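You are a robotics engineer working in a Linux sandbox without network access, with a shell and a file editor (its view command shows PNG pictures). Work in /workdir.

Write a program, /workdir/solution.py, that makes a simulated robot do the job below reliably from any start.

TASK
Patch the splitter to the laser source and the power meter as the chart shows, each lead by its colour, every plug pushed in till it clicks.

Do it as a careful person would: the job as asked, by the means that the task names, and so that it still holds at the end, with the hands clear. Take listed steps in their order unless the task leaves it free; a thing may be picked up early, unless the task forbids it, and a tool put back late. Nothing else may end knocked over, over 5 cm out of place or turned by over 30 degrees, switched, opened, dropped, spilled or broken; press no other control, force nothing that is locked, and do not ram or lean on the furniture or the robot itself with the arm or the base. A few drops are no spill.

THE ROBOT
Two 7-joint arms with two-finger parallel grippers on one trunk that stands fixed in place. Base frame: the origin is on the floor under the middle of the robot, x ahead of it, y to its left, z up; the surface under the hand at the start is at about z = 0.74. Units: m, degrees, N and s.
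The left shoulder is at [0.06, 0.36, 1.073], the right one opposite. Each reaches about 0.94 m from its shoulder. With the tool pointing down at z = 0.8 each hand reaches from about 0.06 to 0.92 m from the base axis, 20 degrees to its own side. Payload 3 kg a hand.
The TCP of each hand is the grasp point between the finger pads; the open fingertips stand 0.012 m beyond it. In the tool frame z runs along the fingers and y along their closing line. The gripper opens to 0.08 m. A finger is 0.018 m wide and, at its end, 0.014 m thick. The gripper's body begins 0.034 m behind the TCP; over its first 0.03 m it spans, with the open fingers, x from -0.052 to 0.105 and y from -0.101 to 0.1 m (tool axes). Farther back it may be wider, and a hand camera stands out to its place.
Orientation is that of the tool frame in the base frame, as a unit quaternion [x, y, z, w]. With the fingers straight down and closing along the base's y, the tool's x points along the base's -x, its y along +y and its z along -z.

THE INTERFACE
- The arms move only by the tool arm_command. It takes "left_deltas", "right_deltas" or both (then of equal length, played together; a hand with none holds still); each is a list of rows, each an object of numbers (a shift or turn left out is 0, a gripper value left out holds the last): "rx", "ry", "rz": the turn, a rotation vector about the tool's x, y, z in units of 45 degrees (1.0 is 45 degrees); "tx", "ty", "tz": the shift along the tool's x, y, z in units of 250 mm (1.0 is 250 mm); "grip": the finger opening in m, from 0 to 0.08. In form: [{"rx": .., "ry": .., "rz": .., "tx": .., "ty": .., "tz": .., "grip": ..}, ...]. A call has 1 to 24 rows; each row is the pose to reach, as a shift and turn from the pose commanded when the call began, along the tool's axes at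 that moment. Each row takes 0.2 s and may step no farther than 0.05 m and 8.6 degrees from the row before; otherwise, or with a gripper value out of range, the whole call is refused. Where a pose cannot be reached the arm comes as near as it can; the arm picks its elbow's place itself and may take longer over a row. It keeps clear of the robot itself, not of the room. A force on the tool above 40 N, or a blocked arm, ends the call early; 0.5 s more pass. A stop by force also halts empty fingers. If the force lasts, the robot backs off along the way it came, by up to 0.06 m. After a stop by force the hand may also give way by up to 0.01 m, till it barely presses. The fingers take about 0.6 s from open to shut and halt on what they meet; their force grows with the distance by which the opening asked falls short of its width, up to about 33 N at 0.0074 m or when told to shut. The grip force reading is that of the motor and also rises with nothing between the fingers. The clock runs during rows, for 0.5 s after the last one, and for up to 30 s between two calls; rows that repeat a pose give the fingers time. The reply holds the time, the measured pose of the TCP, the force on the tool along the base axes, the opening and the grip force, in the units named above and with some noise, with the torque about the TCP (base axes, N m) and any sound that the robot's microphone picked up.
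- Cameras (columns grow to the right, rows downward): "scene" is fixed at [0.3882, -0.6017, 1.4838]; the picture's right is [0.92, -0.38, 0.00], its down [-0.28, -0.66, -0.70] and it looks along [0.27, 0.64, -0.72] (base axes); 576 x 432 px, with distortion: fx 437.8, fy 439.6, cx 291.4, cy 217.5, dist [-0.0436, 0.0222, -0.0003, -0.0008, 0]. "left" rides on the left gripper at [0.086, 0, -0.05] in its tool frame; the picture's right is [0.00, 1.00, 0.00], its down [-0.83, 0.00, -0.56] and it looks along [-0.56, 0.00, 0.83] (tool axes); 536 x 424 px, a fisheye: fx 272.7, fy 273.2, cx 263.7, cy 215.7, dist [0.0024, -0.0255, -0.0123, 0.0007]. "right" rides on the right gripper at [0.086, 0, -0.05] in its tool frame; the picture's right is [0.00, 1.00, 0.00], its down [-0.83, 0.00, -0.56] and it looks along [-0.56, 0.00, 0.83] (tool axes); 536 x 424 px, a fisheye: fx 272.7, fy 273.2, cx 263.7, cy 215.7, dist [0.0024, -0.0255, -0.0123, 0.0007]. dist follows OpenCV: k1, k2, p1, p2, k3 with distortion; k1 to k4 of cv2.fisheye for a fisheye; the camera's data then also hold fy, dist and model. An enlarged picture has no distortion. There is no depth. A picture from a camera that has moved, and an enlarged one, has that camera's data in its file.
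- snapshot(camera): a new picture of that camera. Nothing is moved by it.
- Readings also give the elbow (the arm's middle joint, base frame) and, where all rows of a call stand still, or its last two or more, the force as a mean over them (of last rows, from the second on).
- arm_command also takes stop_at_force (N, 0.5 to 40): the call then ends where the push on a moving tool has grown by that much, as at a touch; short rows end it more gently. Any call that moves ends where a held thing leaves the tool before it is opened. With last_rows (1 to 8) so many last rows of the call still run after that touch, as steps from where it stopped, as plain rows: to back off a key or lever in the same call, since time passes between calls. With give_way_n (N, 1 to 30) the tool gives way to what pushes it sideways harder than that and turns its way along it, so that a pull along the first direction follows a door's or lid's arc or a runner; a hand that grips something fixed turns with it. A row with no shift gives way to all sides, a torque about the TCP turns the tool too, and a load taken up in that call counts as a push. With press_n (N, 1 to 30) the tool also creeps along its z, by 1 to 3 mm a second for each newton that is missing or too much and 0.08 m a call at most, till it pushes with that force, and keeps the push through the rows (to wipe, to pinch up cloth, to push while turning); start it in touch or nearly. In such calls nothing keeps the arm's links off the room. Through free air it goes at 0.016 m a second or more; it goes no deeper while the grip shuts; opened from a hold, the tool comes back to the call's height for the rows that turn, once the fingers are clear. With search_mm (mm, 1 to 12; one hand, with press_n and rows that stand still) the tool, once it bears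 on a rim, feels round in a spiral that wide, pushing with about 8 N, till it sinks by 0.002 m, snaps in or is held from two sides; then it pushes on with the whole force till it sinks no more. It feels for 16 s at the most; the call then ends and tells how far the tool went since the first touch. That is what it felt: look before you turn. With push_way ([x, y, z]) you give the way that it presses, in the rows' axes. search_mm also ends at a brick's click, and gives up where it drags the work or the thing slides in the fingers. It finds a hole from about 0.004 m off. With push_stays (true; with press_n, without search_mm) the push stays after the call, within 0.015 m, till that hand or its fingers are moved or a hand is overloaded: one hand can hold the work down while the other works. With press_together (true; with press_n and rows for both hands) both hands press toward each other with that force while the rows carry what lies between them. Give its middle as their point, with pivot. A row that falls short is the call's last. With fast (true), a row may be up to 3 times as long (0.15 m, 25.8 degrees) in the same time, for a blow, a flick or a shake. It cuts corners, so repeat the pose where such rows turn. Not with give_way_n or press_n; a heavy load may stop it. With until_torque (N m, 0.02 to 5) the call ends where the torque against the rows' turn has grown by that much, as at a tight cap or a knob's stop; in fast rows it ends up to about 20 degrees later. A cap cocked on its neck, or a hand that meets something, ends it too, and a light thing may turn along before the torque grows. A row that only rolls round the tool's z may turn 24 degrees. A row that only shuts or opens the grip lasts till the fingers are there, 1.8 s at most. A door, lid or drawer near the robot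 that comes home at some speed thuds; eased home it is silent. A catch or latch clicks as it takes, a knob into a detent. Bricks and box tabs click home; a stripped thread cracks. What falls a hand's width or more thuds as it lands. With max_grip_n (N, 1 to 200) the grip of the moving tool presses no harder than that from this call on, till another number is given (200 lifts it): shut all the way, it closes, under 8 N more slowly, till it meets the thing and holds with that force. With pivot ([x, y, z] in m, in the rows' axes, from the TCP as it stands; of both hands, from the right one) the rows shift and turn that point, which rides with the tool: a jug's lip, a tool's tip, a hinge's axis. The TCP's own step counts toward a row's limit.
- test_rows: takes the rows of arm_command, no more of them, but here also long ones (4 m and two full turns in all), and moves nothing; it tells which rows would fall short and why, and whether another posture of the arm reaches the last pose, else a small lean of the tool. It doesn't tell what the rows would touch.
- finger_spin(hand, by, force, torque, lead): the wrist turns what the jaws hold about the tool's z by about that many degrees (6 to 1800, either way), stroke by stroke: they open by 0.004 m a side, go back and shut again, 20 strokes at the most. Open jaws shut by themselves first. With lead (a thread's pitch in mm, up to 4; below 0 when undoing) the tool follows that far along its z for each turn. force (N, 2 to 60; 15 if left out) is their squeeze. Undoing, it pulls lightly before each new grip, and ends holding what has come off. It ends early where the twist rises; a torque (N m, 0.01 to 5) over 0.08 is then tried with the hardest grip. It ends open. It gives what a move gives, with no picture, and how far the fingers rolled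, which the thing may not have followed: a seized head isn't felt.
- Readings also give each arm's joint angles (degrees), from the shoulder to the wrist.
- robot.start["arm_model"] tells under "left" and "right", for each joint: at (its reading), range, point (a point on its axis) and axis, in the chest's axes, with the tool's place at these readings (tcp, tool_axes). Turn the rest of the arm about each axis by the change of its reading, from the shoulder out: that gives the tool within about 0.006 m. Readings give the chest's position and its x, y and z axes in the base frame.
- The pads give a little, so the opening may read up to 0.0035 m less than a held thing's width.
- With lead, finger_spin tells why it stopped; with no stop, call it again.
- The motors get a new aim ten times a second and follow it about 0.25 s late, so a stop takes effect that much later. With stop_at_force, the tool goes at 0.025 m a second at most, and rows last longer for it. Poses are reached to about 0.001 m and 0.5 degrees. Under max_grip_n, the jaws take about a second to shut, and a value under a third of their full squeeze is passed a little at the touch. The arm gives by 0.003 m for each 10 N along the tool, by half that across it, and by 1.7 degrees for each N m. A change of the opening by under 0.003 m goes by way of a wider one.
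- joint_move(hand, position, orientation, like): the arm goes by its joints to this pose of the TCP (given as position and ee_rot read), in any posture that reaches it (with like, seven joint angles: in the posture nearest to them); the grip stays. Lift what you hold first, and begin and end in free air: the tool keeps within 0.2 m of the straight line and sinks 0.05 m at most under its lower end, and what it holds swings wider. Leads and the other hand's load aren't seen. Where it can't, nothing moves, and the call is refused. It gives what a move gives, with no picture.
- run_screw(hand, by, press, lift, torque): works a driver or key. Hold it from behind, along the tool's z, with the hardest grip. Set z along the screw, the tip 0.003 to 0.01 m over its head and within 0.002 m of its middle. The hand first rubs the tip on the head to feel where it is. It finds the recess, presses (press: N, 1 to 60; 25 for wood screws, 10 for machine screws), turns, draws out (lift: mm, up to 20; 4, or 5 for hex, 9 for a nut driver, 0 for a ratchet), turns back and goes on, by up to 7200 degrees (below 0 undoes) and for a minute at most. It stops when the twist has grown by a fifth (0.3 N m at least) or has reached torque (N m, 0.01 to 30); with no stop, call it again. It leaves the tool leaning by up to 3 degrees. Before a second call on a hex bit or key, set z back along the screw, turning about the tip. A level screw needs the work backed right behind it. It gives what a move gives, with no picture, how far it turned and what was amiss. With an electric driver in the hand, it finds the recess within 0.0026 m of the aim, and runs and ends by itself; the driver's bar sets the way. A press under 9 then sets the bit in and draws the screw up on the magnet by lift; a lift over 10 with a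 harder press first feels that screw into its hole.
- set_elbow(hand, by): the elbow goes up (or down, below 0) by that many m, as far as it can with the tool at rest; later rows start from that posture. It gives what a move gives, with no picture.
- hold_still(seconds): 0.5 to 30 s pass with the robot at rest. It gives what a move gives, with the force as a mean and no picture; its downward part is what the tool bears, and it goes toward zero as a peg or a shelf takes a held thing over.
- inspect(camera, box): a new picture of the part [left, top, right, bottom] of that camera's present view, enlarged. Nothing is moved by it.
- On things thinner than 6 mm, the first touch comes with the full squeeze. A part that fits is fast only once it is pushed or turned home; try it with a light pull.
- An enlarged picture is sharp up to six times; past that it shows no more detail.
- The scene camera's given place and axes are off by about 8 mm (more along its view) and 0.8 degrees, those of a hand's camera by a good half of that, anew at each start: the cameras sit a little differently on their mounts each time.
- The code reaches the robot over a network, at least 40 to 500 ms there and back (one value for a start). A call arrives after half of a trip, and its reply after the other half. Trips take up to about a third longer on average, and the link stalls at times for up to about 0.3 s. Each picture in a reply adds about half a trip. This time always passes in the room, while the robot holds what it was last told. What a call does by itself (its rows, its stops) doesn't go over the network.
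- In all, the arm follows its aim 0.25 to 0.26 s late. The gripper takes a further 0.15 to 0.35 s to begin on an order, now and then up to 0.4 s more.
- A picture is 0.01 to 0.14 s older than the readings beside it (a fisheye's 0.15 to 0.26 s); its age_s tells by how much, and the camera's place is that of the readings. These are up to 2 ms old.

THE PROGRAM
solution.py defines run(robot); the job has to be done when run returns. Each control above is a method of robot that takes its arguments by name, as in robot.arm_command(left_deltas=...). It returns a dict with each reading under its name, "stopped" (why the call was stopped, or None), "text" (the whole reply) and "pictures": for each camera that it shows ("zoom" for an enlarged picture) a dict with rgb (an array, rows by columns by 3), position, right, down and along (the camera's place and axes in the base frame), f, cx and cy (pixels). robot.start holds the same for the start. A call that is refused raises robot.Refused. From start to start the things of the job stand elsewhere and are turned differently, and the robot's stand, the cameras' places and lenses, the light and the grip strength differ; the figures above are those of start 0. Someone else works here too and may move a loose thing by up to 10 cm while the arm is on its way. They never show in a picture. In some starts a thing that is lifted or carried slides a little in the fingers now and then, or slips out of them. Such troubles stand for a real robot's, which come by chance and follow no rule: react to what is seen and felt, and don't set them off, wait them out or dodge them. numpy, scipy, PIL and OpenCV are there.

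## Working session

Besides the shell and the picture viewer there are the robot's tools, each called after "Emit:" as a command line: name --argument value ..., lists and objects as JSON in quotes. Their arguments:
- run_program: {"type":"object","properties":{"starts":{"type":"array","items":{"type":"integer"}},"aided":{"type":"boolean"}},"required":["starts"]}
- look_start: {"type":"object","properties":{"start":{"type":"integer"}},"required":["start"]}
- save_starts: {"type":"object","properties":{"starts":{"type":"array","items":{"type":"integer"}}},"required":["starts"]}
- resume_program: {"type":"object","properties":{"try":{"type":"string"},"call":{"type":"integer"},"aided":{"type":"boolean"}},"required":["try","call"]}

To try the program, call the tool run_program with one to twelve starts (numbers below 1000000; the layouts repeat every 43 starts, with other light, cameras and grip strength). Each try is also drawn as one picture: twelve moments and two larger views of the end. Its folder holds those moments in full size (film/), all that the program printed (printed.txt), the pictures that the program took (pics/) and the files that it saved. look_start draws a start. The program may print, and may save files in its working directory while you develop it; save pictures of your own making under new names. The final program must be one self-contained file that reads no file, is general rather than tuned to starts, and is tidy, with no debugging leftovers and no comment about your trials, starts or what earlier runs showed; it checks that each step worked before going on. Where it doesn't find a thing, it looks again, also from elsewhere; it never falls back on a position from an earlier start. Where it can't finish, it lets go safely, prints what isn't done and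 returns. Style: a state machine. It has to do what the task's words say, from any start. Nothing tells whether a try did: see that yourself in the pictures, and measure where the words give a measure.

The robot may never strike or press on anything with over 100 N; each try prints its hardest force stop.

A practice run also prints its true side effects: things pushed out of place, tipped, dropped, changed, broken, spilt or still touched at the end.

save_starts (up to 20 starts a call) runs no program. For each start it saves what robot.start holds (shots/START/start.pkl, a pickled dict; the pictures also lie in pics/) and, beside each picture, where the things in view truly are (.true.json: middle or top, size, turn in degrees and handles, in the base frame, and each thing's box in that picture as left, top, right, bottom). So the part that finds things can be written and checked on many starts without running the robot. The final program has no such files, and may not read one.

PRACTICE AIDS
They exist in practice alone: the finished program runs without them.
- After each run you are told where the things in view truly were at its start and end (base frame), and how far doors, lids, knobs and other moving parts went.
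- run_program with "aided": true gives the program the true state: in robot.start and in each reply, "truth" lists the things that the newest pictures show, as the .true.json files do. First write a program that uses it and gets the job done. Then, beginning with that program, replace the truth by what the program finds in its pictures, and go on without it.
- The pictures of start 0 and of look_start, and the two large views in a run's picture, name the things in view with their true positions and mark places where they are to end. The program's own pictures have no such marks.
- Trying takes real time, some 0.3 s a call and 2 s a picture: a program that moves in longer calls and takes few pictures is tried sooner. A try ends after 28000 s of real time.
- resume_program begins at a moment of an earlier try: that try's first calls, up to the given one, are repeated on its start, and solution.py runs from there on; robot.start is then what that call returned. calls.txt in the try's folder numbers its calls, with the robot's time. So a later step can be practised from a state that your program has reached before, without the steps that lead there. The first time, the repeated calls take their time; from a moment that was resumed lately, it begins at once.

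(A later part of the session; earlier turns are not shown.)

```bash
cd /workdir && cat src/b_geom.py src/c_sockets.py
```

```text
# --------------------------------------------------------------------------- geometry

def heading(yaw):
    """The level unit vectors ahead and to the left for a yaw."""
    c, s = np.cos(np.radians(yaw)), np.sin(np.radians(yaw))
    return np.array([c, s, 0.0]), np.array([-s, c, 0.0])


def frame(yaw, pitch=0.0, roll=0.0):
    """The axes ahead, left and up as columns; a positive pitch raises the nose."""
    return Rotation.from_euler("ZYX", [yaw, -pitch, roll], degrees=True).as_matrix()


def tool_axes(yaw, tilt, roll=0.0):
    """Fingers down, their tips swung ahead by tilt, the camera behind them."""
    return frame(yaw, 0.0, roll) @ frame(0.0, tilt) @ np.diag([-1.0, 1.0, -1.0])


def wrap(angle):
    return (angle + 180.0) % 360.0 - 180.0


def lattice(*axes):
    """All combinations of the values on the axes, one to a row."""
    return np.stack(np.meshgrid(*axes, indexing="ij"), -1).reshape(-1, len(axes))


# --------------------------------------------------------------------------- pictures

class View:
    """An enlarged picture of a hand camera: its colours and its corrected pinhole model."""

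    def __init__(self, picture, camera):
        self.camera = camera
        self.given_position = np.array(picture["position"], float)
        axes = np.array([picture["right"], picture["down"], picture["along"]], float).T
        self.given_axes = Rotation.from_matrix(axes).as_matrix()
        self.f = picture["f"]
        self.centre = np.array([picture["cx"], picture["cy"]])
        self.rgb = white_balanced(picture["rgb"], camera.gain)
        self.blue = blueness(self.rgb)
        self.paint = paint_maps(self.rgb)
        self.size = np.array(self.rgb.shape[1::-1])
        self.remount(camera.error)

    def remount(self, error):
        self.position = self.given_position + self.given_axes @ error[:3]
        self.axes = self.given_axes @ Rotation.from_rotvec(error[3:]).as_matrix()

    def project(self, points):
        local = (np.asarray(points) - self.position) @ self.axes
        return local[..., :2] / np.maximum(local[..., 2:], 1e-6) * self.f + self.centre

    def shows(self, points, margin=2):
        pixels = self.project(points)
        return np.all((pixels >= margin) & (pixels <= self.size - 1 - margin), axis=-1)

    def rays(self, pixels):
        flat = (np.asarray(pixels, float) - self.centre) / self.f
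        return np.concatenate([flat, np.ones_like(flat[..., :1])], -1) @ self.axes.T

    def at_height(self, pixels, z):
        rays = self.rays(pixels)
        return self.position + rays * (z - self.position[2]) / np.minimum(rays[..., 2:], -1e-6)

    def sample(self, image, points):
        return sample_pixels(image, self.project(points))

    def pixels_per_m(self, point):
        return self.f / ((point - self.position) @ self.axes[:, 2])


def sample_pixels(image, pixels):
    """Bilinear values of the image at an array of pixels; 0 outside it."""
    flat = np.clip(pixels.reshape(-1, 2), -9, 9999).astype(np.float32)
    rows = np.zeros((-(-len(flat) // 1024) * 1024, 2), np.float32)
    rows[:len(flat)] = flat
    values = cv2.remap(image, rows.reshape(-1, 1024, 2), None, cv2.INTER_LINEAR)
    values = values.reshape((-1,) + image.shape[2:])[:len(flat)]
    return values.reshape(pixels.shape[:-1] + image.shape[2:])


def grey_gain(rgb, gain, tolerance):
    """The channel gains that make the nearly grey parts of a picture grey."""
    pixels = cv2.blur(rgb.astype(np.float32), (5, 5))[::4, ::4].reshape(-1, 3)
    pixels = pixels[(pixels.min(1) > 35) & (pixels.max(1) < 245)]
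    for _ in range(2):
        balanced = pixels * gain
        grey = pixels[np.ptp(balanced, axis=1) < tolerance * balanced.max(1)]
        if len(grey) > 300:
            gain = np.median(grey.mean(1, keepdims=True) / grey, axis=0)
    return gain


def white_balanced(rgb, gain):
    return (rgb * grey_gain(rgb, gain, 0.12)).astype(np.float32)


def ramp(value, low, high):
    return np.clip((value - low) / (high - low), 0.0, 1.0)


def paint_maps(rgb):
    """For each lead's colour and for the plugs' "front", how surely each pixel has it, from 0 to 1."""
    rgb = cv2.GaussianBlur(rgb, (0, 0), 0.8)
    hue, saturation, _ = cv2.split(cv2.cvtColor(rgb, cv2.COLOR_RGB2HSV))
    hue -= 15 * (0.76 - saturation) * (np.abs(hue - 220) < 20)  # sheen turns the blues toward violet
    vivid = ramp(np.ptp(rgb, axis=-1) / (rgb.max(-1) + 20), 0.16, 0.34)
    return {name: vivid * ramp(np.abs(wrap(hue - (low + high) / 2)) - (high - low) / 2, 2, -2)
            for name, (low, high) in {**LEAD_HUES, "front": FRONT_HUES}.items()}


def find_edges(view, image, points, tangents, outwards, reach):
    """Search across the model's edges for the steepest fall of the image.

    Gives the pixels found, the edges' normals in the picture and the height of each fall.
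    """
    pixels = view.project(points)
    along = view.project(points + tangents * MM) - pixels
    normals = along[:, ::-1] * [1, -1] / np.linalg.norm(along, axis=1, keepdims=True)
    outer = view.project(points + outwards * MM) - pixels
    normals *= np.where(np.sum(normals * outer, 1, keepdims=True) < 0, -1, 1)
    steps = np.arange(-reach - 3, reach + 3.01, 0.5)
    profiles = sample_pixels(image, pixels[:, None] + normals[:, None] * steps[:, None])
    profiles = cv2.GaussianBlur(profiles, (9, 1), 1.6, borderType=cv2.BORDER_REPLICATE)
    falls = profiles[:, :-4] - profiles[:, 4:]
    best = np.argmax(falls[:, 3:-3], 1) + 3
    rows = np.arange(len(points))
    before, peak, after = (falls[rows, best + k] for k in (-1, 0, 1))
    shift = np.clip(0.5 * (after - before) / np.maximum(2 * peak - before - after, 1e-6), -1, 1)
    found = pixels + normals * (steps[best + 2] + 0.5 * shift)[:, None]
    return found, normals, peak * view.shows(points, 4)


def fit_edges(view, edges_of, start, spread, reaches, least_fall):
    """Fit a model's parameters to the edges in a view.

    edges_of(parameters) lists (image, points, tangents, outward normals). The parameters are
    drawn toward start, with the given spread. Gives them, and for each entry of the list the
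    share of its points that lie on an edge.
    """
    values = np.array(start, float)
    for reach in reaches:
        seen = [find_edges(view, *edges, reach) for edges in edges_of(values)]
        found, normals, falls = (np.concatenate(part) for part in zip(*seen))
        clear = falls > least_fall

        def misses(trial):
            points = np.concatenate([edges[1] for edges in edges_of(trial)])
            return np.sum((view.project(points) - found) * normals, 1)

        for width in (reach, reach / 2, 0.7, 0.7):
            miss = misses(values)
            slopes = np.array([(misses(values + step) - miss) / 0.01
                               for step in np.diag(spread) * 0.01]).T
            weighted = slopes.T * (clear / (1 + (miss / width) ** 2))
            values -= spread * np.linalg.solve(weighted @ slopes + np.eye(len(values)),
                                               weighted @ miss + (values - start) / spread)
    good = clear & (np.abs(misses(values)) < 1.5)
    parts = np.split(good, np.cumsum([len(entry[0]) for entry in seen])[:-1])
    return values, [part.mean() if len(part) else 0.0 for part in parts]


# --------------------------------------------------------------------------- sockets and boxes

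@dataclass
class Socket:
    """An empty socket as seen in one view; its yaw is known only after a fit."""
    centre: np.ndarray
    face: str
    yaw: float = None


def blueness(rgb):
    """0 for grey, teal and the warm colours, 1 for the blue of flanges and plugs."""
    rgb = cv2.GaussianBlur(rgb, (0, 0), 0.7)
    return ramp((rgb[..., 2] - rgb[..., :2].max(-1)) / (rgb[..., 2] + 25), 0.12, 0.42)


def face_colour(view, centre):
    """Name the colour of the front round a socket; None if this is a gap between two flanges."""
    face, flange, mouth = (
        np.median(view.sample(view.rgb, centre + MM * spots), axis=0)
        for spots in (lattice([1.5], [-19, -16, -13, 13, 16, 19], [-10, 0, 10]),
                      lattice([0], [-9, 9], [-2, 0, 2]), lattice([0], [-2, 0, 2], [0, 2])))
    if face[1] - face[0] > 0.3 * face[1] + 3:
        name = "teal"
    else:
        name = "white" if face.mean() > 0.5 * flange[2] else "black"
    return name if name == "black" or mouth[1] < 0.7 * face[1] else None


def find_sockets(view, z):
    """The empty sockets at the height z: two blue wings round a mouth, and no blue about them."""
    stride = int(np.clip(view.f / 400, 1, 4))
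    columns, rows = (np.arange(0, size, stride) for size in view.size)
    points = view.at_height(lattice(rows, columns)[:, ::-1], z).reshape(len(rows), -1, 3)
    near = np.linalg.norm(points - view.position, axis=-1) < 0.7

    def blue_at(left, up):
        return view.sample(view.blue, points + np.array([0, left, up]) * MM)

    wings = [(blue_at(y, -2.5) + blue_at(y, 2.5)) / 2 for y in (-8.8, 8.8)]
    mouth = (blue_at(-2.5, 0) + blue_at(2.5, 0)) / 2
    about = np.mean([blue_at(*spot) for spot in ((-17, 0), (17, 0), (-9, 13), (9, 13),
                                                 (-9, -13), (9, -13))], axis=0)
    score = (np.minimum(*wings) - 0.6 * mouth - 1.5 * about) * near
    count, labels = cv2.connectedComponents((score > 0.25).astype(np.uint8))
    sockets = []
    for label in range(1, count):
        weights = score[labels == label] - 0.25
        if weights.max() > 0.12:
            centre = np.average(points[labels == label], axis=0, weights=weights)
            sockets.append(Socket(centre, face_colour(view, centre)))
    return [socket for socket in sockets if socket.face]


def socket_outline(size, inside, eye):
    """Points, tangents and blue-to-plain normals along the mouth's or the flange's edges, seen from the eye."""
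    points, tangents, outwards = [], [], []
    for across, way in itertools.product((1, 2), (-1, 1)):
        tangent, outward = np.eye(3)[3 - across], np.eye(3)[across] * way
        middle = outward * size[across - 1]
        middle[0] = 0.0 if inside else FLANGE_DEPTHS[0 if (eye - middle) @ outward > 0 else 1]
        for share in np.linspace(-0.75, 0.75, 12):
            points.append(middle + tangent * share * size[2 - across])
            tangents.append(tangent)
            outwards.append(-outward if inside else outward)
    return np.array(points), np.array(tangents), np.array(outwards)


def fit_socket(view, socket, yaw, height_spread=0.3 * MM):
    """Refine a socket on the edges of its mouth and flange in a close view; None if they aren't there."""
    image = view.rgb[..., 2] - view.rgb[..., 1]
    eye = (view.position - socket.centre) @ frame(yaw)
    outlines = (socket_outline(MOUTH, True, eye), socket_outline(FLANGE, False, eye))

    def edges_of(values):
        axes = frame(values[3]).T
        return [(image, values[:3] + p @ axes, t @ axes, o @ axes) for p, t, o in outlines]

    scale = view.pixels_per_m(socket.centre) * MM
    spread = np.array([20 * MM, 20 * MM, height_spread, 10.0])
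    reaches = (max(3, 2.5 * scale), max(2, scale), 2)
    values, shares = fit_edges(view, edges_of, [*socket.centre, yaw], spread, reaches, 4)
    if shares[0] < 0.6 or shares[1] < 0.5:
        return None
    return Socket(values[:3], socket.face, values[3])


@dataclass
class Box:
    """An instrument: its front's colour, its size, and its sockets' places left of the middle."""
    name: str
    face: str
    width: float
    height: float
    offsets: dict
    depth: float = 0.13
    middle: np.ndarray = None
    yaw: float = 0.0
    plugged: dict = field(default_factory=dict)

    def socket(self, label):
        return self.middle + heading(self.yaw)[1] * self.offsets[label]

    def empty(self):
        return [label for label in self.offsets if label not in self.plugged]

    def front(self, margin):
        """The corners of the strip that holds the sockets."""
        offsets = self.offsets.values()
        strip = lattice([0], [min(offsets) - margin, max(offsets) + margin], [-0.02, 0.03])
        return self.middle + strip @ frame(self.yaw).T

    def encloses(self, points, margin):
        """Whether any point lies within the margin of the box or of a plug in it."""
        back, left, up = ((points - self.middle) @ frame(self.yaw)).T
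        inside = ((np.abs(back - self.depth / 2 - 2 * MM) < self.depth / 2 + margin)
                  & (np.abs(left) < self.width / 2 + margin)
                  & (up < self.height - SOCKET_HEIGHT + margin))
        for label in self.plugged:
            inside |= ((np.abs(back + 25 * MM) < 25 * MM + margin) & (up < PLUG_TOP + margin)
                       & (np.abs(left - self.offsets[label]) < 5 * MM + margin))
        return inside.any()

    def likeness(self, view, middle, yaw):
        """The share of the flanges and plugs seen at this pose, less any flange beyond the row's ends."""
        def share(image, offset, back, left, up):
            points = middle + (lattice(back, left, up) * MM + [0, offset, 0]) @ frame(yaw).T
            return min(view.sample(image, points).mean() / 0.7, 1.0) if view.shows(points).all() else None

        total = 0.0
        for label, offset in self.offsets.items():
            shares = [share(view.blue, offset, [0], [way * 9], [0, 3]) for way in (-1, 1)]
            if label in self.plugged:
                shares += [share(view.paint[self.plugged[label]], offset, [-17, -23], [0], [3])] * 2
            total += np.mean([0.5 if part is None else part for part in shares])
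        for offset in (min(self.offsets.values()) - 0.04, max(self.offsets.values()) + 0.04):
            total -= share(view.blue, offset, [0], [-9, 9], [2]) or 0.0
        return total / len(self.offsets)

    def locate(self, view, sockets):
        """Find the front in a view, unless it is still where it was; tell if it is seen."""
        yaws = np.arange(-40, 41, 2.0) if len(self.offsets) > 1 else [self.yaw]
        trials = [(socket.centre - heading(yaw)[1] * self.offsets[label], yaw)
                  for socket in sockets if socket.face == self.face
                  for label in self.offsets for yaw in yaws]
        if self.middle is not None:
            trials = [trial for trial in trials if np.linalg.norm(trial[0] - self.middle) < 0.15]
        scores = np.array([self.likeness(view, *trial) for trial in trials])
        if self.middle is not None and self.likeness(view, self.middle, self.yaw) > np.max(scores - 0.1, initial=0.7):
            return True
        if not trials or scores.max() < 0.7:
            return False
        best = trials[scores.argmax()][0]
        good = [trial for trial, score in zip(trials, scores)
                if score > scores.max() - 0.03 and np.linalg.norm(trial[0] - best) < 0.02]
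        self.middle, self.yaw = (np.mean(part, axis=0) for part in zip(*good))
        self.adjust(self.match(sockets, 12 * MM))
        return True

    def match(self, sockets, tolerance):
        """The sockets that lie where this box has one, by label."""
        pairs = {}
        for label in self.empty():
            own = [(np.linalg.norm(s.centre - self.socket(label)), s) for s in sockets if s.face == self.face]
            distance, socket = min(own, key=lambda pair: pair[0], default=(np.inf, None))
            if distance < tolerance:
                pairs[label] = socket
        return pairs

    def measure(self, view, z, tolerance, height_spread=0.3 * MM):
        """Fit the empty sockets that a close view shows about where they are expected."""
        pairs = self.match(find_sockets(view, z), tolerance)
        fits = {label: fit_socket(view, s, self.yaw, height_spread) for label, s in pairs.items()}
        return {label: socket for label, socket in fits.items() if socket}

    def adjust(self, pairs):
        """Refine the pose on sockets of known label."""
        if not pairs:
            return
        offsets = np.array([self.offsets[label] for label in pairs])
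        centres = np.array([socket.centre for socket in pairs.values()])
        if len(pairs) > 1:
            left = (offsets - offsets.mean()) @ centres
            self.yaw = np.degrees(np.arctan2(-left[0], left[1]))
        elif next(iter(pairs.values())).yaw is not None:
            self.yaw = next(iter(pairs.values())).yaw
        self.middle = centres.mean(0) - heading(self.yaw)[1] * offsets.mean()


def fit_mount(camera, views, box):
    """Fit the camera's mounting error, with the box's pose, to its sockets in several views.

    Gives the root mean square of the misses, infinite if too few views show the sockets.
    """
    spread = np.array([10 * MM] * 3 + [0.02] * 3)
    for height_spread in (10 * MM, 0.3 * MM):
        sightings = []
        for view in views:
            view.remount(camera.error)
            if box.locate(view, find_sockets(view, camera.socket_z)):
                fits = box.measure(view, camera.socket_z, 8 * MM, height_spread)
                sightings += [(view, box.offsets[label], view.project(socket.centre))
                              for label, socket in fits.items()]
        if len({id(sighting[0]) for sighting in sightings}) < len(views) - 1:
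            return np.inf

        def misses(values):
            parts = [0.1 * values[:6] / spread]
            for seen, offset, pixel in sightings:
                seen.remount(values[:6])
                centre = values[6:9] + heading(values[9])[1] * offset
                parts.append((seen.project(centre) - pixel) / seen.pixels_per_m(centre) / MM)
            return np.concatenate(parts)

        fit = least_squares(misses, [*camera.error, *box.middle, box.yaw], x_scale="jac",
                            loss="soft_l1", f_scale=0.3)
        camera.error, camera.socket_z = fit.x[:6], fit.x[8]
        box.middle, box.yaw = fit.x[6:9], fit.x[9]
    return np.sqrt(np.mean(fit.fun[6:] ** 2)) * MM


def make_boxes():
    return {
        "source": Box("source", "black", 0.13, 0.104, {"OUT": 0.0}),
        "splitter": Box("splitter", "white", 0.24, 0.079,
                        {"IN": 0.09, "1": 0.03, "2": -0.01, "3": -0.05, "4": -0.09}),
        "meter": Box("meter", "teal", 0.22, 0.104, {"A": 0.06, "B": 0.02, "C": -0.02, "D": -0.06}),
    }
```

```bash
cd /workdir && cat src/d_plugs.py src/e_chart.py src/g_grips.py
```

```text
# --------------------------------------------------------------------------- plugs on the bench

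@dataclass
class Plug:
    """A plug's pose, the view in which it was seen and how surely."""
    colour: str
    centre: np.ndarray
    yaw: float
    pitch: float = 0.0
    view: View = None
    score: float = 0.0

    def axes(self):
        return frame(self.yaw, self.pitch)

    def at(self, along):
        return self.centre + self.axes()[:, 0] * along

    def carried(self, before, after):
        """The plug's pose once the tool that holds it has gone from one pose to another."""
        turn = after[1] @ before[1].T
        x, y, z = turn @ self.axes()[:, 0]
        return replace(self, centre=after[0] + turn @ (self.centre - before[0]),
                       yaw=np.degrees(np.arctan2(y, x)), pitch=np.degrees(np.arcsin(z)))

    def tool_pose_for(self, pose, tip, yaw, pitch):
        """Where the tool, now at this pose, has to go for the plug's tip and axes to be as given."""
        turn = frame(yaw, pitch) @ self.axes().T
        return tip + turn @ (pose[0] - self.at(TIP)), turn @ pose[1]


def plug_likeness(view, centres, yaws, colours):
    """How much a plug of each colour is seen at each pose: (colour, centre, yaw)."""
    turns = np.array([frame(yaw).T for yaw in yaws])

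    def share(name, along, across):
        spots = lattice(along, across, [0]) * MM @ turns
        return view.sample(view.paint[name], centres[:, None, None] + spots).mean(-1)

    front = share("front", [7.5, 12, 17, 22, 27], [-3, 0, 3])
    spill = (share("front", [3, 32], [-3, 0, 3]) + share("front", [9, 17, 26], [-7, 7])) / 2
    scores = []
    for colour in colours:
        body = (share(colour, [-6, -1, 3.5], [-3, 0, 3])
                + share(colour, [-11, -16, -21, -26], [-1.2, 1.2])) / 2
        beside = share(colour, [-12, -19, -26], [-6.5, 6.5])
        scores.append(np.minimum(front, 1.3 * body) * 0.6 + body * 0.4 - 0.35 * spill - 0.2 * beside)
    return np.array(scores)


def best_pose(scores, centres, yaws, margin):
    """The mean of the poses that score within the margin of the best one."""
    weights = np.maximum(scores - scores.max() + margin, 0)
    return weights.sum(1) @ centres / weights.sum(), weights.sum(0) @ yaws / weights.sum()


def find_plugs(view, z):
    """The plugs that lie with their axes at the height z."""
    count, labels, stats, _ = cv2.connectedComponentsWithStats((view.paint["front"] > 0.6).astype(np.uint8))
    yaws, colours = np.arange(-180.0, 180.0, 10.0), list(LEAD_HUES)
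    lead = (TIP + GRIP_END) / 2
    plugs = []
    for label in range(1, count):
        points = view.at_height(np.argwhere(labels == label)[:, ::-1], z)
        middle = points.mean(0)
        area = stats[label, cv2.CC_STAT_AREA] / (view.pixels_per_m(middle) * MM) ** 2
        if not 40 < area < 1500 or np.linalg.norm(middle - view.position) > 0.6:
            continue
        fronts = np.unique(np.round(points / (2.5 * MM)), axis=0) * 2.5 * MM * [1, 1, 0] + UP * z
        scores = np.concatenate(
            [plug_likeness(view, fronts - heading(yaw)[0] * lead, [yaw], colours) for yaw in yaws], 2)
        while scores.max() > 0.3:
            colour, spot, turn = np.unravel_index(scores.argmax(), scores.shape)
            centre = fronts[spot] - heading(yaws[turn])[0] * lead
            plug = refine_plug(view, Plug(colours[colour], centre, yaws[turn]))
            local = np.abs((fronts - plug.at(lead)) @ frame(plug.yaw))
            scores[:, (local[:, 0] < 16 * MM) & (local[:, 1] < 7 * MM)] = 0
            scores[:, spot] = 0
            plugs.append(plug)
    return distinct([plug for plug in plugs if plug.score > 0.45])


def refine_plug(view, plug):
    for reach, turn in ((3 * MM, 9.0), (1.5 * MM, 4.0)):
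        steps = np.linspace(-1, 1, 7)
        centres = plug.centre + lattice(steps * reach, steps * reach, [0])
        yaws = plug.yaw + steps * turn
        scores = plug_likeness(view, centres, yaws, [plug.colour])[0]
        centre, yaw = best_pose(scores, centres, yaws, 0.04)
        plug = Plug(plug.colour, centre, wrap(yaw), 0.0, view, scores.max())
    return plug


def distinct(plugs):
    """Keep the best of the sightings that show the same plug."""
    kept = []
    for plug in sorted(plugs, key=lambda plug: -plug.score):
        apart = [np.abs((plug.at(NOSE_END) - other.at(NOSE_END)) @ frame(other.yaw)) for other in kept]
        if all(along > 15 * MM or across > 7 * MM for along, across, _ in apart):
            kept.append(plug)
    return kept


def trace_cable(plug, length):
    """Follow the cable back from the boot: a point every 10 mm, and the yaw toward the plug."""
    point, yaw, path = plug.at(BOOT_END) - UP * 4 * MM, plug.yaw, []
    for _ in range(round(length / (10 * MM))):
        yaws = yaw + np.linspace(-30, 30, 21)
        runs = point - np.array([heading(y)[0] for y in yaws])[:, None] * MM * np.arange(3, 16, 2)[:, None]
        shares = plug.view.sample(plug.view.paint[plug.colour], runs).mean(1)
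        if shares.max() < 0.4:
            break
        yaw = np.average(yaws, weights=np.maximum(shares - 0.9 * shares.max(), 0))
        point = point - heading(yaw)[0] * 10 * MM
        path.append((point, yaw))
    return path


def clutter(view, points, ignore=()):
    """How surely a cable or plug is seen at each point; the colours to ignore don't count."""
    return sum(view.sample(image, points) for name, image in view.paint.items() if name not in ignore)


def is_seated(view, box, label, colour):
    """Whether a plug of this colour is seen in the socket, with its whole nose inside."""
    shifts = lattice(np.arange(-14, 14.1), np.arange(-10, 10.1), [0]) * MM

    def share(image, back, left, up):
        points = shifts[:, None] + lattice(back, left, up) * MM
        return view.sample(image, box.socket(label) + points @ frame(box.yaw).T).mean(1)

    top = [PLUG_TOP / MM]
    flange = share(view.blue, [0], [-9, 9], [-4.5, 0, 4.5]) - share(view.blue, [0], [-15, 15], [0])
    flange -= share(view.blue, [1], [-9, 9], [-10, 11])
    grip = share(view.paint["front"], [-4, -7, -10], [-2, 2], top)
    body = share(view.paint[colour], [-15.5, -19, -23], [-2, 2], top)
    return np.min([flange / 0.7, grip, body], axis=0).max() > 0.6


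# --------------------------------------------------------------------------- the plug in the hand

def boot_radius(along):
    return np.interp(along, [BOOT_END, BODY_END], BOOT_RADII)


def front_glow(view):
    """The brightness of the blue parts, 1 at the brightest: that is the plug's front, sheen or not."""
    rgb = cv2.GaussianBlur(view.rgb, (0, 0), 1.5)
    glow = rgb[..., 1] * np.minimum(view.paint["front"] + view.paint["blue"], 1.0)
    return glow / max(np.percentile(glow, 99.7), 40.0)


def held_likeness(view, glow, plug, shifts, pitches):
    """How well the plug's top and boot show with it shifted along its axes: (shift, pitch)."""
    turns = np.array([frame(plug.yaw, plug.pitch + pitch).T for pitch in pitches])
    centres = (plug.centre + shifts @ plug.axes().T)[:, None, None]

    def share(image, along, across, up):
        return view.sample(image, centres + lattice(along, across, up) * MM @ turns).mean(-1)

    top, own = [PLUG_TOP / MM], view.paint[plug.colour]
    front = share(glow, [7.5, 11, 15, 22, 26.5], [-3, 0, 3], top)
    spill = share(glow, [0, 3.5, 31, 35], [-2, 2], top)
    boot = share(own, [-18, -21, -24, -27], [-1.8, 1.8], [0])
    beside = share(own, [-27.5], [-2.9, 2.9], [0])
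    return 0.7 * (front - 0.7 * spill) + 0.3 * (boot - 0.5 * beside)


def held_outline():
    """The edges that show between and behind the fingers.

    Each has a point whose colour lies on its inner side, its own points, a tangent and a normal.
    """
    x, y, z = np.eye(3)
    across = np.linspace(-2.5, 2.5, 9) * MM
    nose, grip = (x * along * MM + z * PLUG_TOP for along in (23.5, 11.0))
    entries = [(nose, lattice([TIP - 0.5 * MM], across, [PLUG_TOP]), y, x),
               (grip, lattice([GRIP_END], across, [PLUG_TOP]), y, -x)]
    for way in (-1, 1):
        side = lattice(np.linspace(8, 25, 7) * MM, [way * 4.2 * MM], [PLUG_TOP - 0.4 * MM])
        boot = np.array([[s, way * boot_radius(s), 0] for s in np.linspace(-27.5, -21, 7) * MM])
        entries += [(grip, side, x, way * y),
                    (boot[3] * [1, 0.7, 0], boot, (boot[-1] - boot[0]) / (6.5 * MM), way * y)]
    return entries


def fit_held_plug(view, guess):
    """Measure the plug between the fingers, near the guessed pose; None if it isn't seen there."""
    plug, glow = guess, front_glow(view)
    for shifts, pitches in (
            (lattice([0], np.arange(-3, 3.1), np.arange(-6, 6.1, 0.5)), np.arange(-20, 20.1, 2.0)),
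            (lattice([0], np.linspace(-1, 1, 5), np.linspace(-1, 1, 9)), np.linspace(-3, 3, 7))):
        scores = held_likeness(view, glow, plug, shifts * MM, pitches)
        shift, pitch = best_pose(scores, shifts * MM, pitches, 0.02)
        plug = replace(plug, centre=plug.centre + plug.axes() @ shift, pitch=plug.pitch + pitch,
                       view=view, score=scores.max())
    if plug.score < 0.45:
        return None
    rgb = cv2.GaussianBlur(view.rgb, (0, 0), 1.0)
    outline = [(-np.linalg.norm(rgb - view.sample(rgb, plug.centre + plug.axes() @ inner), axis=-1), *edge)
               for inner, *edge in held_outline()]

    def posed(values):
        return replace(plug, centre=plug.centre + plug.axes() @ values[:3], yaw=plug.yaw + values[3],
                       pitch=plug.pitch + values[4])

    def edges_of(values):
        trial = posed(values)
        axes = trial.axes().T
        return [(image, trial.centre + points @ axes, np.tile(tangent @ axes, (len(points), 1)),
                 np.tile(outward @ axes, (len(points), 1)))
                for image, points, tangent, outward in outline]

    spread = np.array([0.3 * MM, 2 * MM, 2 * MM, 1.5, 3.0])
    values, shares = fit_edges(view, edges_of, np.zeros(5), spread, (9, 4), 5)
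    return posed(values) if min(shares[:2]) > 0.5 else None


# --------------------------------------------------------------------------- the chart

def last_word(view, corner, right, down):
    """The last word written in a rectangle, as (even-sized pattern, aspect); None if there is none."""
    size = np.round(np.linalg.norm([down, right], axis=1) / np.linalg.norm(down) * 60).astype(int)
    shares = lattice(*(np.linspace(0, 1, count) for count in size))
    grey = view.sample(view.rgb, corner + shares @ [down, right]).mean(-1).reshape(size)
    ink = np.abs(grey - np.median(grey))
    ink /= max(np.percentile(ink, 97), 20.0)
    _, labels, stats, _ = cv2.connectedComponentsWithStats((ink > 0.55).astype(np.uint8))
    letters = sorted((x, x + w, y, y + h) for x, y, w, h, _ in stats[1:]
                     if 18 < h < 54 and x > 0 and x + w < size[1])
    if not letters:
        return None
    word = [letters.pop()]
    while letters and word[-1][0] - letters[-1][1] < 0.3 * (word[0][3] - word[0][2]):
        word.append(letters.pop())
    (left, _, top, _), (_, end, _, bottom) = np.min(word, axis=0), np.max(word, axis=0)
    pattern = cv2.resize(np.minimum(ink[top:bottom, left:end], 1), (24, 24), interpolation=cv2.INTER_AREA)
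    pattern = cv2.GaussianBlur(pattern, (0, 0), 1.0).ravel()
    pattern -= pattern.mean()
    return pattern / np.linalg.norm(pattern), (end - left) / (bottom - top)


def socket_label(view, box, label):
    """The word printed over a socket."""
    ahead, left = heading(box.yaw)
    half = (7 + 5.5 * len(label)) * MM
    corner = box.socket(label) + 2.5 * MM * ahead + half * left + 30 * MM * UP
    return last_word(view, corner, -2 * half * left, -21 * MM * UP)


def chart_rows(view):
    """For each coloured bar on the wall, the last words of the labels at its two ends."""
    rows = {}
    for colour in LEAD_HUES:
        count, labels = cv2.connectedComponents((view.paint[colour] > 0.5).astype(np.uint8))
        for label in range(1, count):
            rays = view.rays(np.argwhere(labels == label)[:, ::-1])
            if len(rays) < 100:
                continue
            points = view.position + rays * (WALL_X - view.position[0]) / rays[:, :1]
            middle = points.mean(0)
            _, spreads, directions = np.linalg.svd(points - middle, full_matrices=False)
            bar = directions[0] * -np.sign(directions[0, 1]) * np.ptp(points @ directions[0])
            if spreads[0] < 8 * spreads[1] or abs(directions[0, 2]) > 0.2:
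                continue
            down = np.cross([1.0, 0.0, 0.0], bar) * 0.144
            words = [last_word(view, middle + start * bar - 0.85 * down, 0.86 * bar, down)
                     for start in (-1.375, 0.515)]
            if all(words):
                rows[colour] = words
    return rows


def read_chart(view, labels):
    """The colour that the chart asks for at each socket, by matching its words to the labels."""
    rows = chart_rows(view)
    colours = [colour for colour in rows for _ in range(2)]
    words = [word for pair in rows.values() for word in pair]
    if len(words) != len(labels):
        return None
    likeness = np.array([[word[0] @ label[0] - 0.4 * abs(np.log(word[1] / label[1]))
                          for label in labels.values()] for word in words])
    _, chosen = linear_sum_assignment(-likeness)
    if likeness[np.arange(len(words)), chosen].min() < 0.45:
        return None
    return {list(labels)[index]: colour for index, colour in zip(chosen, colours)}


# --------------------------------------------------------------------------- grips

# Where the fingers may hold a plug to push it home, along from its middle, and at what cost.
HOLDS = {1 * MM: 0.2, -3 * MM: 0.0, -7 * MM: 0.2, -11 * MM: 0.6, -15 * MM: 1.2, -19 * MM: 1.8}
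# Ways to come down on a lead: how far askew to it, with what opening, at what cost.
APPROACHES = ((0, 18 * MM, 0.0), (0, 14 * MM, 0.7), (-10, 21 * MM, 0.3), (10, 21 * MM, 0.3),
              (-20, 25 * MM, 0.6), (20, 25 * MM, 0.6))


@dataclass
class Grip:
    """A way to take hold of a lead, with the TCP over a point that lies along from the plug's middle."""
    along: float
    point: np.ndarray
    yaw: float
    tilt: float
    opening: float
    fit_to_insert: bool
    cost: float

    def pose(self, bench, back=0.0):
        """The tool's pose with the fingertips on the bench, or drawn back from there."""
        axes, lean = tool_axes(self.yaw, self.tilt), np.radians(self.tilt)
        height = bench + (12 * np.cos(lean) + 9 * np.sin(lean)) * MM
        return np.array([*self.point[:2], height]) - back * axes[:, 2], axes


def hand_points(pose, opening):
    """Points on the outside of the gripper: its body, the block in front, the camera, the fingers."""
    half = opening / 2 / MM
    points = np.vstack([lattice([-17, 0, 17], np.linspace(-101, 101, 21), [-36]),
                        lattice([-26, 26], np.linspace(-101, 101, 21), [-62, -90]),
                        lattice([-52, -28], [-16, 0, 16], [-47, -65, -85]),
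                        lattice([60, 80, 102], [-22, 0, 22], [-48, -75]),
                        lattice([-9, 9], [-half - 14, half + 14], [10, -10]),
                        lattice([-9, 9], [-half - 32, half + 32], [-25])])
    return pose[0] + points * MM @ pose[1].T


def pushing_pose(box, label, along):
    """Where the tool stands with a plug home in this socket, holding it so far along from its middle."""
    return box.socket(label) + frame(box.yaw) @ [along - NOSE_END, 0, GRIP_DROP], tool_axes(box.yaw, TILT)


def foremost_hold(box, label, boxes):
    """How far forward the plug for this socket may be held: the hand is wide, and a box may stand out."""
    clear = [along for along in HOLDS
             if not any(other.encloses(hand_points(pushing_pose(box, label, along), 0.009), 2.5 * MM)
                        for other in boxes if other is not box)]
    return max(clear, default=min(HOLDS))


def places_to_hold(plug):
    """Places on a plug and on its cable: (along, point, the lead's yaw there, cost)."""
    places = [(along, plug.at(along), plug.yaw, cost) for along, cost in {**HOLDS, 10 * MM: 0.3, 18 * MM: 0.7}.items()]
    for count, (point, yaw) in enumerate(trace_cable(plug, 0.14)[1:], 2):
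        places.append((BOOT_END - count * 10 * MM, point, yaw, 3.2 + 0.05 * count))
    return places


def crowding(plug, grip):
    """What it costs that other things lie under the fingers, between them or close about them."""
    half = grip.opening / 2 / MM
    spots = lattice(np.arange(-11, 13), np.arange(-half - 18, half + 18.1), [0]).reshape(24, -1, 3)
    points = grip.point + spots * MM @ frame(grip.yaw).T
    own = clutter(plug.view, points, set(LEAD_HUES) - {plug.colour})
    seen = clutter(plug.view, points) - own * (np.abs(spots[..., 1]) < half - 0.5) > 0.7
    seen = cv2.morphologyEx(seen.astype(np.float32), cv2.MORPH_OPEN, np.ones((2, 2)))  # drops the plug's seams
    touched = (np.abs(spots[..., 0] + 1) < 8) & (np.abs(spots[..., 1]) < half + 14.5)
    return 6 * ramp(seen[touched].sum(), 2, 10) + 1.5 * ramp(seen.sum(), 2, 30) + 10 * seen.mean()


def plan_grips(plug, boxes, bench, foremost, tried):
    """The grips that keep the hand off the boxes, best first; one that was tried before costs more."""
    grips = []
    for along, point, lead_yaw, place_cost in places_to_hold(plug):
        for (skew, opening, risk), reverse, tilt in itertools.product(APPROACHES, (0, 180), (TILT, 0.0)):
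            yaw = wrap(lead_yaw + skew + reverse)
            direct = BOOT_END < along <= foremost and tilt == TILT and not reverse
            if not HAND_YAWS[0] <= yaw <= HAND_YAWS[1] or (along < BOOT_END and tilt):
                continue
            cost = place_cost + risk + 2.8 * (not direct) + 0.3 * bool(reverse)
            grip = Grip(along, point, yaw, tilt, opening, direct, cost + 0.004 * abs(yaw))
            outside = np.vstack([hand_points(grip.pose(bench, back), opening) for back in (0, 0.025, 0.05)])
            if not any(box.encloses(outside, 5 * MM) for box in boxes):
                grip.cost += crowding(plug, grip)
                grip.cost += 2 * sum(np.linalg.norm((point - old.point)[:2]) < 8 * MM for old in tried)
                grips.append(grip)
    return sorted(grips, key=lambda grip: grip.cost)


def cover_ahead(plug, along):
    """How far to draw the plug back to get it out from under what lies on it ahead of the fingers."""
    stations = np.arange(max(along + 8 * MM, BOOT_END), TIP + 6 * MM, MM)
    points = np.array([plug.at(station) for station in stations])
    own = plug.view.sample(plug.view.paint[plug.colour], points) * (stations > GRIP_END + 3 * MM)
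    covered = clutter(plug.view, points, ("front", plug.colour)) + own > 0.7
    return TIP - stations[covered].min() + 12 * MM if covered.sum() > 1 else 0.0


def free_places(plug, views, boxes, anchor, goal_y):
    """Places on the bench to lay the plug, best first: bare, in its lead's reach, toward the goal."""
    nearest = min(box.front(0.03)[:, 0].min() for box in boxes)
    places = lattice(nearest - np.arange(0.10, 0.23, 0.015), np.arange(-0.42, 0.42, 0.015), [plug.centre[2]])
    patch = lattice(np.arange(-35, 40, 4), np.arange(-36, 37, 4), [0]) * MM
    crowded = np.max([clutter(view, places[:, None] + patch, (plug.colour,)) for view in views], axis=0)
    cost = (60 * crowded.mean(1) + 5 * np.linalg.norm(places - plug.centre, axis=1)
            + 8 * np.abs(places[:, 1] - goal_y))
    if anchor is not None:
        cost += 200 * np.maximum(np.linalg.norm(places - anchor, axis=1) - 0.3, 0)
    return places[np.argsort(cost)]
```

```bash
cd /workdir && cat dev.py rep.py q1.py q7.py ed.py off.py; ls runs; ls runs/016_start18
```

```text
# ---- development wrapper (not part of the final file)
import pickle as _pk, time as _tm, traceback as _tb
class _Log:
    def __init__(s,robot):
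        s._r=robot; s.Refused=robot.Refused; s.log=[]; s.n=0; s.start=robot.start; s.log.append(('start',{},s.pack(robot.start))); s.truth=robot.start.get('truth'); s.t=0; s.notes=[]
    def pack(s,r):
        r2=dict(r); r2['pictures']={}
        for c,p in r.get('pictures',{}).items():
            q=dict(p); q['rgb']=cv2.imencode('.png',np.ascontiguousarray(p['rgb']))[1].tobytes(); r2['pictures'][c]=q
        return r2
    def __getattr__(s,name):
        f=getattr(s._r,name)
        def call(**k):
            r=f(**k); s.log.append((name,k,s.pack(r))); s.t=r.get('time_s',s.t)
            if r.get('truth'): s.truth=r['truth']
            return r
        return call
def _note(kind,**k): _L.notes.append(dict(kind=kind,call=len(_L.log)-1,t=_L.t,**k))
def _pl(p): return dict(colour=p.colour,centre=p.centre,yaw=float(p.yaw),pitch=float(p.pitch),score=float(p.score))
def _wrap(name,after):
    f=getattr(Job,name)
    def g(s,*a,**k):
        if name.upper() in State.__members__:
            _note('state',name=name,boxes={n:(b.middle,b.yaw,dict(b.plugged)) for n,b in s.boxes.items()},cams={h:(a.camera.error,a.camera.socket_z) for h,a in s.rig.arms.items()})
            if len(_L.log)>_LIMIT: print('limit'); return State.DONE
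        try: r=f(s,*a,**k)
        except Trouble as e: _note('trouble',name=name,text=str(e)); raise
        if after: after(s,r)
        return r
    setattr(Job,name,g)
def _task(s,r):
    t=s.task
    if t: _note('task',plug=_pl(t.plug),label=t.label,hand=t.hand,inserter=t.inserter,grip=t.grip,gap=s.rig.arms[t.hand].gap,next=r.name) if t.grip is None else _note('task',plug=_pl(t.plug),label=t.label,hand=t.hand,inserter=t.inserter,grip=dict(vars(t.grip)),gap=s.rig.arms[t.hand].gap,next=r.name)
def _held(s,p):
    t=s.task; a=s.rig.arms[t.hand]; F=a.measured_axes@tool_axes(0,TILT).T
    _note('held',plug=_pl(p),rel=(p.centre-a.measured_position)@F,miss=(p.at(TIP)-t.box.socket(t.label))@frame(t.box.yaw),dyaw=p.yaw-t.box.yaw,tilt=np.degrees(np.arccos(-a.measured_axes[2,2])))
_A={'pick':_task,'measure_held':_held,'survey':lambda s,r:_note('plugs',plugs=[_pl(p) for p in s.plugs]),
    'push':lambda s,r:_note('push',next=r.name,label=s.task.label,depth=s.depth(),force=s.rig.arms[s.task.hand].force),'confirm':lambda s,r:_note('confirm',left=r)}
for _n in {x.name.lower() for x in State if x.name!='DONE'}|set(_A): _wrap(_n,_A.get(_n))
_run=run; _LIMIT=900
def run(robot):
    global _L
    _L=_Log(robot); t=_tm.time(); c=_tm.process_time()
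    try: _run(_L)
    except BaseException: print(_tb.format_exc()[-700:])
    finally:
        _pk.dump((_L.log,_L.notes),open('log.pkl','wb')); print(f'began {_tm.strftime("%H:%M:%S",_tm.gmtime(t))} real {_tm.time()-t:.0f} cpu {_tm.process_time()-c:.0f} calls {len(_L.log)-1}')
"""rep.py run [v]: compact account of a run"""
from off import *
def r1(x,k=1000,n=1): return ','.join(f'{v*k:.{n}f}' for v in np.ravel(x))
def account(run,verbose=False):
    L,N=load(run); line=''
    for n in N:
        k=n['kind']
        if k=='plugs': line+=f"\n[{n['call']}] {len(n['plugs'])}p "
        if k=='task':
            p,g=n['plug'],n['grip']; line+=f"{p['colour']}({r1(p['centre'][:2],n=0)},{p['yaw']:.0f})->{n['label']} {n['hand'][0]}{n['inserter'][0]} s{g['along']*1000:.0f} y{g['yaw']:.0f} t{g['tilt']:.0f} c{g['cost']:.1f} gap{n['gap']*1000:.1f} @{n['call']} {n['next'][:3]} "
        if k=='held':
            last=n
            if verbose: line+=f"\n     @{n['call']} rel {r1(n['rel'])} miss {r1(n['miss'])} dy {n['dyaw']:.1f} p {n['plug']['pitch']:.1f} tilt {n['tilt']:.0f} sc {n['plug']['score']:.2f} "
        if k=='push': line+=f"| aim {r1(last['miss'])} {n['next'][:3]}@{n['call']} d{n['depth']*1000:.0f} F{r1(n['force'],1,0)} "
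        pass
        if k=='trouble': line+=f"!!{n['name']}@{n['call']}: {n['text']} "
        if k=='confirm' and n['left']: line+=f"unconfirmed{n['left']} "
    print(run,line)
if __name__=='__main__':
    for run in sys.argv[1:]:
        if run!='v': account(run,'v' in sys.argv)
from off import *
def calls(run,a,b,text=False):
    L,N=load(run)
    for i in range(a,b):
        n,k,r=L[i]
        if n in('hold_still',): continue
        s=f'{i} {n[:8]} '
        for h in HANDS:
            if h+'_deltas' in k or k.get('hand')==h:
                if h+'_position' in r: s+=f"{h[0]} n{len(k.get(h+'_deltas',[]))} {np.round(np.array(r[h+'_position'])*1000,1)} F{r[h+'_contact_force']} g{r[h+'_finger_gap']*1000:.1f} "
        s+=str({a:b for a,b in k.items() if 'deltas' not in a} or '')+' '+str(r.get('stopped') or '')+' '+str(r.get('heard') or '')
        print(s)
        if text and n=='arm_command': print('    ',r['text'][:300].split('\n')[0])
if __name__=='__main__': calls(sys.argv[1],int(sys.argv[2]),int(sys.argv[3]),len(sys.argv)>4)
from off import *
for run in sys.argv[1:]:
    L,N=load(run); last=None
    for i,(n,k,r) in enumerate(L):
        s=r.get('stops so far')
        if s!=last and s: print(run,i,n,s,(r['stopped'] or '')[:90],{a:b for a,b in k.items() if 'deltas' not in a}, r['left_position'],r['right_position']); last=s
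def sub(f,a,b):
    f='/workdir/src/'+f if not f.startswith('/') else f
    s=open(f).read(); assert s.count(a)==1,(f,a,s.count(a)); open(f,'w').write(s.replace(a,b))
def between(f,a,b,new):
    f='/workdir/src/'+f
    s=open(f).read(); i=s.index(a); j=s.index(b,i) if b else len(s); open(f,'w').write(s[:i]+new+s[j:])
import glob, pickle, time, types, sys
for _f in sorted(glob.glob('/workdir/src/*.py')): exec(compile(open(_f).read(),_f,'exec'))
from mont import mont
np.set_printoptions(suppress=True,linewidth=200)
def load(run):
    L,N=pickle.load(open(f'/workdir/runs/{run}/log.pkl','rb'))
    return L,N
def pic(p):
    q=dict(p); q['rgb']=cv2.imdecode(np.frombuffer(p['rgb'],np.uint8),1); return q
def cams(L): return {h:Camera(pic(L[0][2]['pictures'][h])) for h in HANDS}
def views(L,C=None):
    C=C or cams(L); out=[]
    for i,(n,k,r) in enumerate(L):
        if n=='inspect':
            v=View(pic(r['pictures']['zoom']),C[k['camera']]); v.hand=k['camera']; v.call=i; v.truth=r.get('truth'); out.append(v)
    return out
def bgr(v): return np.clip(v.rgb if hasattr(v,'rgb') else v,0,255).astype(np.uint8)[...,::-1].copy()
def state_at(run,call):
    L,N=load(run); C=cams(L); s=[n for n in N if n['kind']=='state' and n['call']<=call][-1]; B=make_boxes()
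    for n,(m,y,p) in s['boxes'].items(): b=B[n]; b.middle,b.yaw,b.plugged=m,y,dict(p)
    for h,(e,z) in s['cams'].items(): C[h].error,C[h].socket_z=e,z
    return L,N,C,B
def view(L,C,i):
    n,k,r=L[i]; v=View(pic(r['pictures']['zoom']),C[k['camera']]); v.hand=k['camera']; v.call=i; v.truth=r.get('truth'); return v
def looks(L,a,b): return [i for i in range(a,min(b+1,len(L))) if L[i][0]=='inspect']
002_start1
004_start0
005_start0
006_start0
007_start0
008_start0
009_start1
009_start10
009_start15
009_start21
009_start26
009_start29
009_start3
009_start37
009_start39
009_start4
009_start5
009_start8
010_start4
011_start4
012_start4
013_start4
014_start1
014_start4
015_start25
016_start0
016_start18
016_start25
calls.txt
film
film.png
log.pkl
pics
printed.txt
solution.py
```

```bash
cd /workdir && python rep.py 016_start25 016_start0 016_start18; cat runs/016_start18/printed.txt | head -30
```

```text
016_start25 
[40] 11p red(719,-98,-14)->4 rr s-3 y-14 t20 c0.1 gap8.1 @54 CAR | aim -5.4,-0.0,-0.0 REL@74 d11 F-7,-2,1 
[85] 12p red(705,-152,-13)->D rr s-3 y-13 t20 c0.1 gap7.9 @99 CAR | aim -3.9,-0.1,0.6 REL@122 d11 F-7,3,1 
[133] 11p orange(681,-14,-8)->B rr s-3 y-8 t20 c0.0 gap7.8 @147 CAR | aim -4.8,0.2,0.6 REL@167 d9 F-7,-0,2 
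[178] 7p orange(691,37,59)->2 ll s-3 y59 t20 c0.2 gap8.2 @192 CAR | aim -4.9,-0.4,0.6 REL@213 d10 F1,-1,-1 
[224] 6p green(705,-361,-34)->C rr s-3 y-34 t20 c0.1 gap7.9 @238 CAR | aim -3.0,0.3,0.3 REL@262 d11 F-7,-0,-0 
[273] 7p !!pick@287: the fingers missed the blue lead 
[295] 6p yellow(710,222,25)->IN ll s-19 y25 t20 c1.9 gap7.7 @309 CAR | aim -5.4,0.4,0.4 CAR@330 d-18 F-1,1,-0 | aim -4.8,-0.2,0.5 REL@352 d14 F-6,2,2 
[363] 5p yellow(687,273,42)->OUT ll s-3 y42 t20 c0.2 gap8.2 @377 CAR | aim -4.0,-0.4,-0.3 REL@400 d10 F-7,2,2 
[411] 5p blue(666,-211,2)->1 rr s-98 y-18 t0 c6.4 gap2.1 @425 LAY 
[434] 4p blue(587,-211,3)->1 rr s-15 y3 t20 c1.2 gap7.5 @448 CAR | aim -6.4,-0.2,0.6 REL@468 d10 F-8,-2,0 
[479] 4p green(736,-315,-37)->3 rr s-158 y38 t0 c6.8 gap2.1 @493 LAY 
[502] 3p blue(672,-262,-24)->A rr s-128 y-57 t0 c6.7 gap2.1 @516 LAY 
[525] 2p green(665,-270,-30)->3 rr s-3 y-30 t20 c0.1 gap7.8 @539 CAR | aim -4.7,-0.1,-0.1 REL@559 d11 F-7,-0,1 
[570] 1p blue(608,-227,-40)->A rr s-58 y-37 t0 c6.3 gap1.0 @584 LAY 
[593] 1p blue(538,-201,-58)->A rr s-3 y-58 t20 c0.2 gap7.8 @607 CAR | aim -2.8,0.0,0.9 REL@634 d12 F-7,-1,1 
[639] 1p 
016_start0 
[40] 11p blue(687,-82,31)->1 ll s-3 y31 t20 c0.1 gap8.2 @55 CAR | aim -4.3,0.1,0.1 REL@76 d13 F-1,1,0 
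[87] 11p blue(718,-127,-47)->A rr s-7 y-37 t20 c0.6 gap7.7 @101 CAR | aim -5.1,-0.1,0.3 REL@122 d12 F-6,1,2 
[133] 12p red(698,-1,18)->D rr s-3 y18 t20 c0.1 gap7.9 @147 CAR | aim -3.9,0.2,0.8 REL@170 d10 F-7,2,1 
[181] 8p red(682,52,18)->4 ll s-3 y18 t20 c0.1 gap8.5 @195 CAR | aim -5.2,-0.4,0.2 REL@216 d12 F-8,4,2 
[227] 7p green(606,-216,24)->3 rl s-3 y24 t20 c0.1 gap8.0 @245 LAY 
[274] 7p yellow(693,281,-23)->IN ll s-3 y-23 t20 c0.1 gap8.2 @288 CAR | aim -6.0,0.1,0.2 REL@306 d14 F-0,-0,0 
[317] 6p yellow(717,330,6)->OUT ll s-3 y6 t20 c0.0 gap8.2 @331 CAR | aim -4.6,-0.2,0.8 REL@351 d11 F-7,2,0 
[362] 6p orange(696,110,8)->B lr s-3 y8 t20 c8.3 gap8.2 @381 LAY 
[401] 4p orange(666,59,54)->2 ll s-7 y54 t20 c0.4 gap7.9 @415 CAR | aim -5.7,-0.4,0.1 REL@433 d10 F-0,-0,-1 
[444] 3p orange(588,-215,-59)->B rr s-3 y-59 t20 c0.2 gap8.5 @458 CAR | aim -5.2,0.1,0.6 REL@482 d12 F-7,-1,1 
[493] 2p green(626,208,26)->3 ll s-3 y26 t20 c0.1 gap8.0 @507 CAR | aim -5.9,0.4,0.2 REL@525 d13 F-0,1,1 
[536] 1p green(592,-153,-75)->C rr s-108 y-51 t0 c6.6 gap1.9 @550 LAY 
[559] 1p green(526,-104,-79)->C rr s-3 y-79 t20 c0.3 gap8.3 @573 CAR | aim -4.9,0.0,0.4 REL@594 d11 F-8,0,0 
[599] 1p 
016_start18 
[41] 11p blue(646,-122,-6)->A rr s-3 y-6 t20 c0.0 gap8.0 @55 CAR | aim -3.7,-0.5,0.0 REL@79 d11 F-7,-2,-1 
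[90] 10p blue(656,-61,-5)->1 ll s1 y-25 t20 c0.9 gap8.5 @104 CAR | aim -3.9,0.3,0.2 REL@125 d12 F0,0,-2 
[136] 8p green(626,-215,-9)->3 rl s-3 y-9 t20 c0.0 gap8.3 @154 LAY 
[169] 8p green(618,-270,-14)->C rr s-3 y-14 t20 c0.1 gap8.3 @183 CAR | aim -6.0,-0.1,0.0 REL@201 d13 F-0,-1,-0 
[212] 7p green(578,-94,51)->3 ll s-3 y51 t20 c0.2 gap8.0 @226 CAR !!measure_held@229: no green plug is seen between the fingers !!carry@229: no green plug is seen between the fingers 
[244] 9p green(563,-151,52)->3 rr s-3 y52 t20 c0.2 gap8.0 @258 CAR | aim -3.5,-0.5,0.4 REL@282 d12 F-7,-3,2 
[293] 7p yellow(744,252,10)->IN ll s-3 y10 t20 c0.0 gap8.1 @307 CAR | aim -2.7,0.3,1.0 REL@337 d11 F-6,1,1 
[348] 5p yellow(734,307,10)->OUT ll s-3 y10 t20 c0.0 gap8.1 @362 CAR | aim -4.9,0.2,0.1 REL@386 d11 F-6,-1,3 
[397] 4p orange(642,108,-10)->B lr s-11 y-30 t20 c1.3 gap7.5 @415 LAY 
[434] 4p orange(565,-153,-41)->B rr s-11 y-41 t20 c0.8 gap8.1 @448 CAR | aim -6.0,-0.6,0.8 REL@466 d12 F-1,2,0 
[477] 3p orange(645,149,59)->2 ll s-3 y59 t20 c0.2 gap8.3 @491 CAR | aim -4.5,0.5,-0.0 REL@514 d11 F-7,0,-0 
[525] 2p !!pick@539: the fingers missed the red lead 
[547] 2p red(749,19,17)->D rr s-58 y22 t0 c6.2 gap1.7 @561 LAY 
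[570] 2p red(669,8,18)->D rr s-3 y18 t20 c0.1 gap8.2 @584 CAR | aim -3.5,-0.4,0.8 REL@604 d10 F-6,-0,0 
[615] 1p red(733,71,53)->4 ll s-88 y39 t0 c6.5 gap1.6 @629 LAY 
[638] 1p red(668,30,52)->4 ll s-15 y52 t20 c1.4 gap7.8 @652 CAR | aim -5.1,0.2,0.8 REL@676 d10 F-6,2,0 
[681] 1p 
CARRY: no green plug is seen between the fingers
PICK: the fingers missed the red lead
All five leads are patched; every plug clicked and is seen to be home.
began 22:15:47 real 1905 cpu 143 calls 694
```

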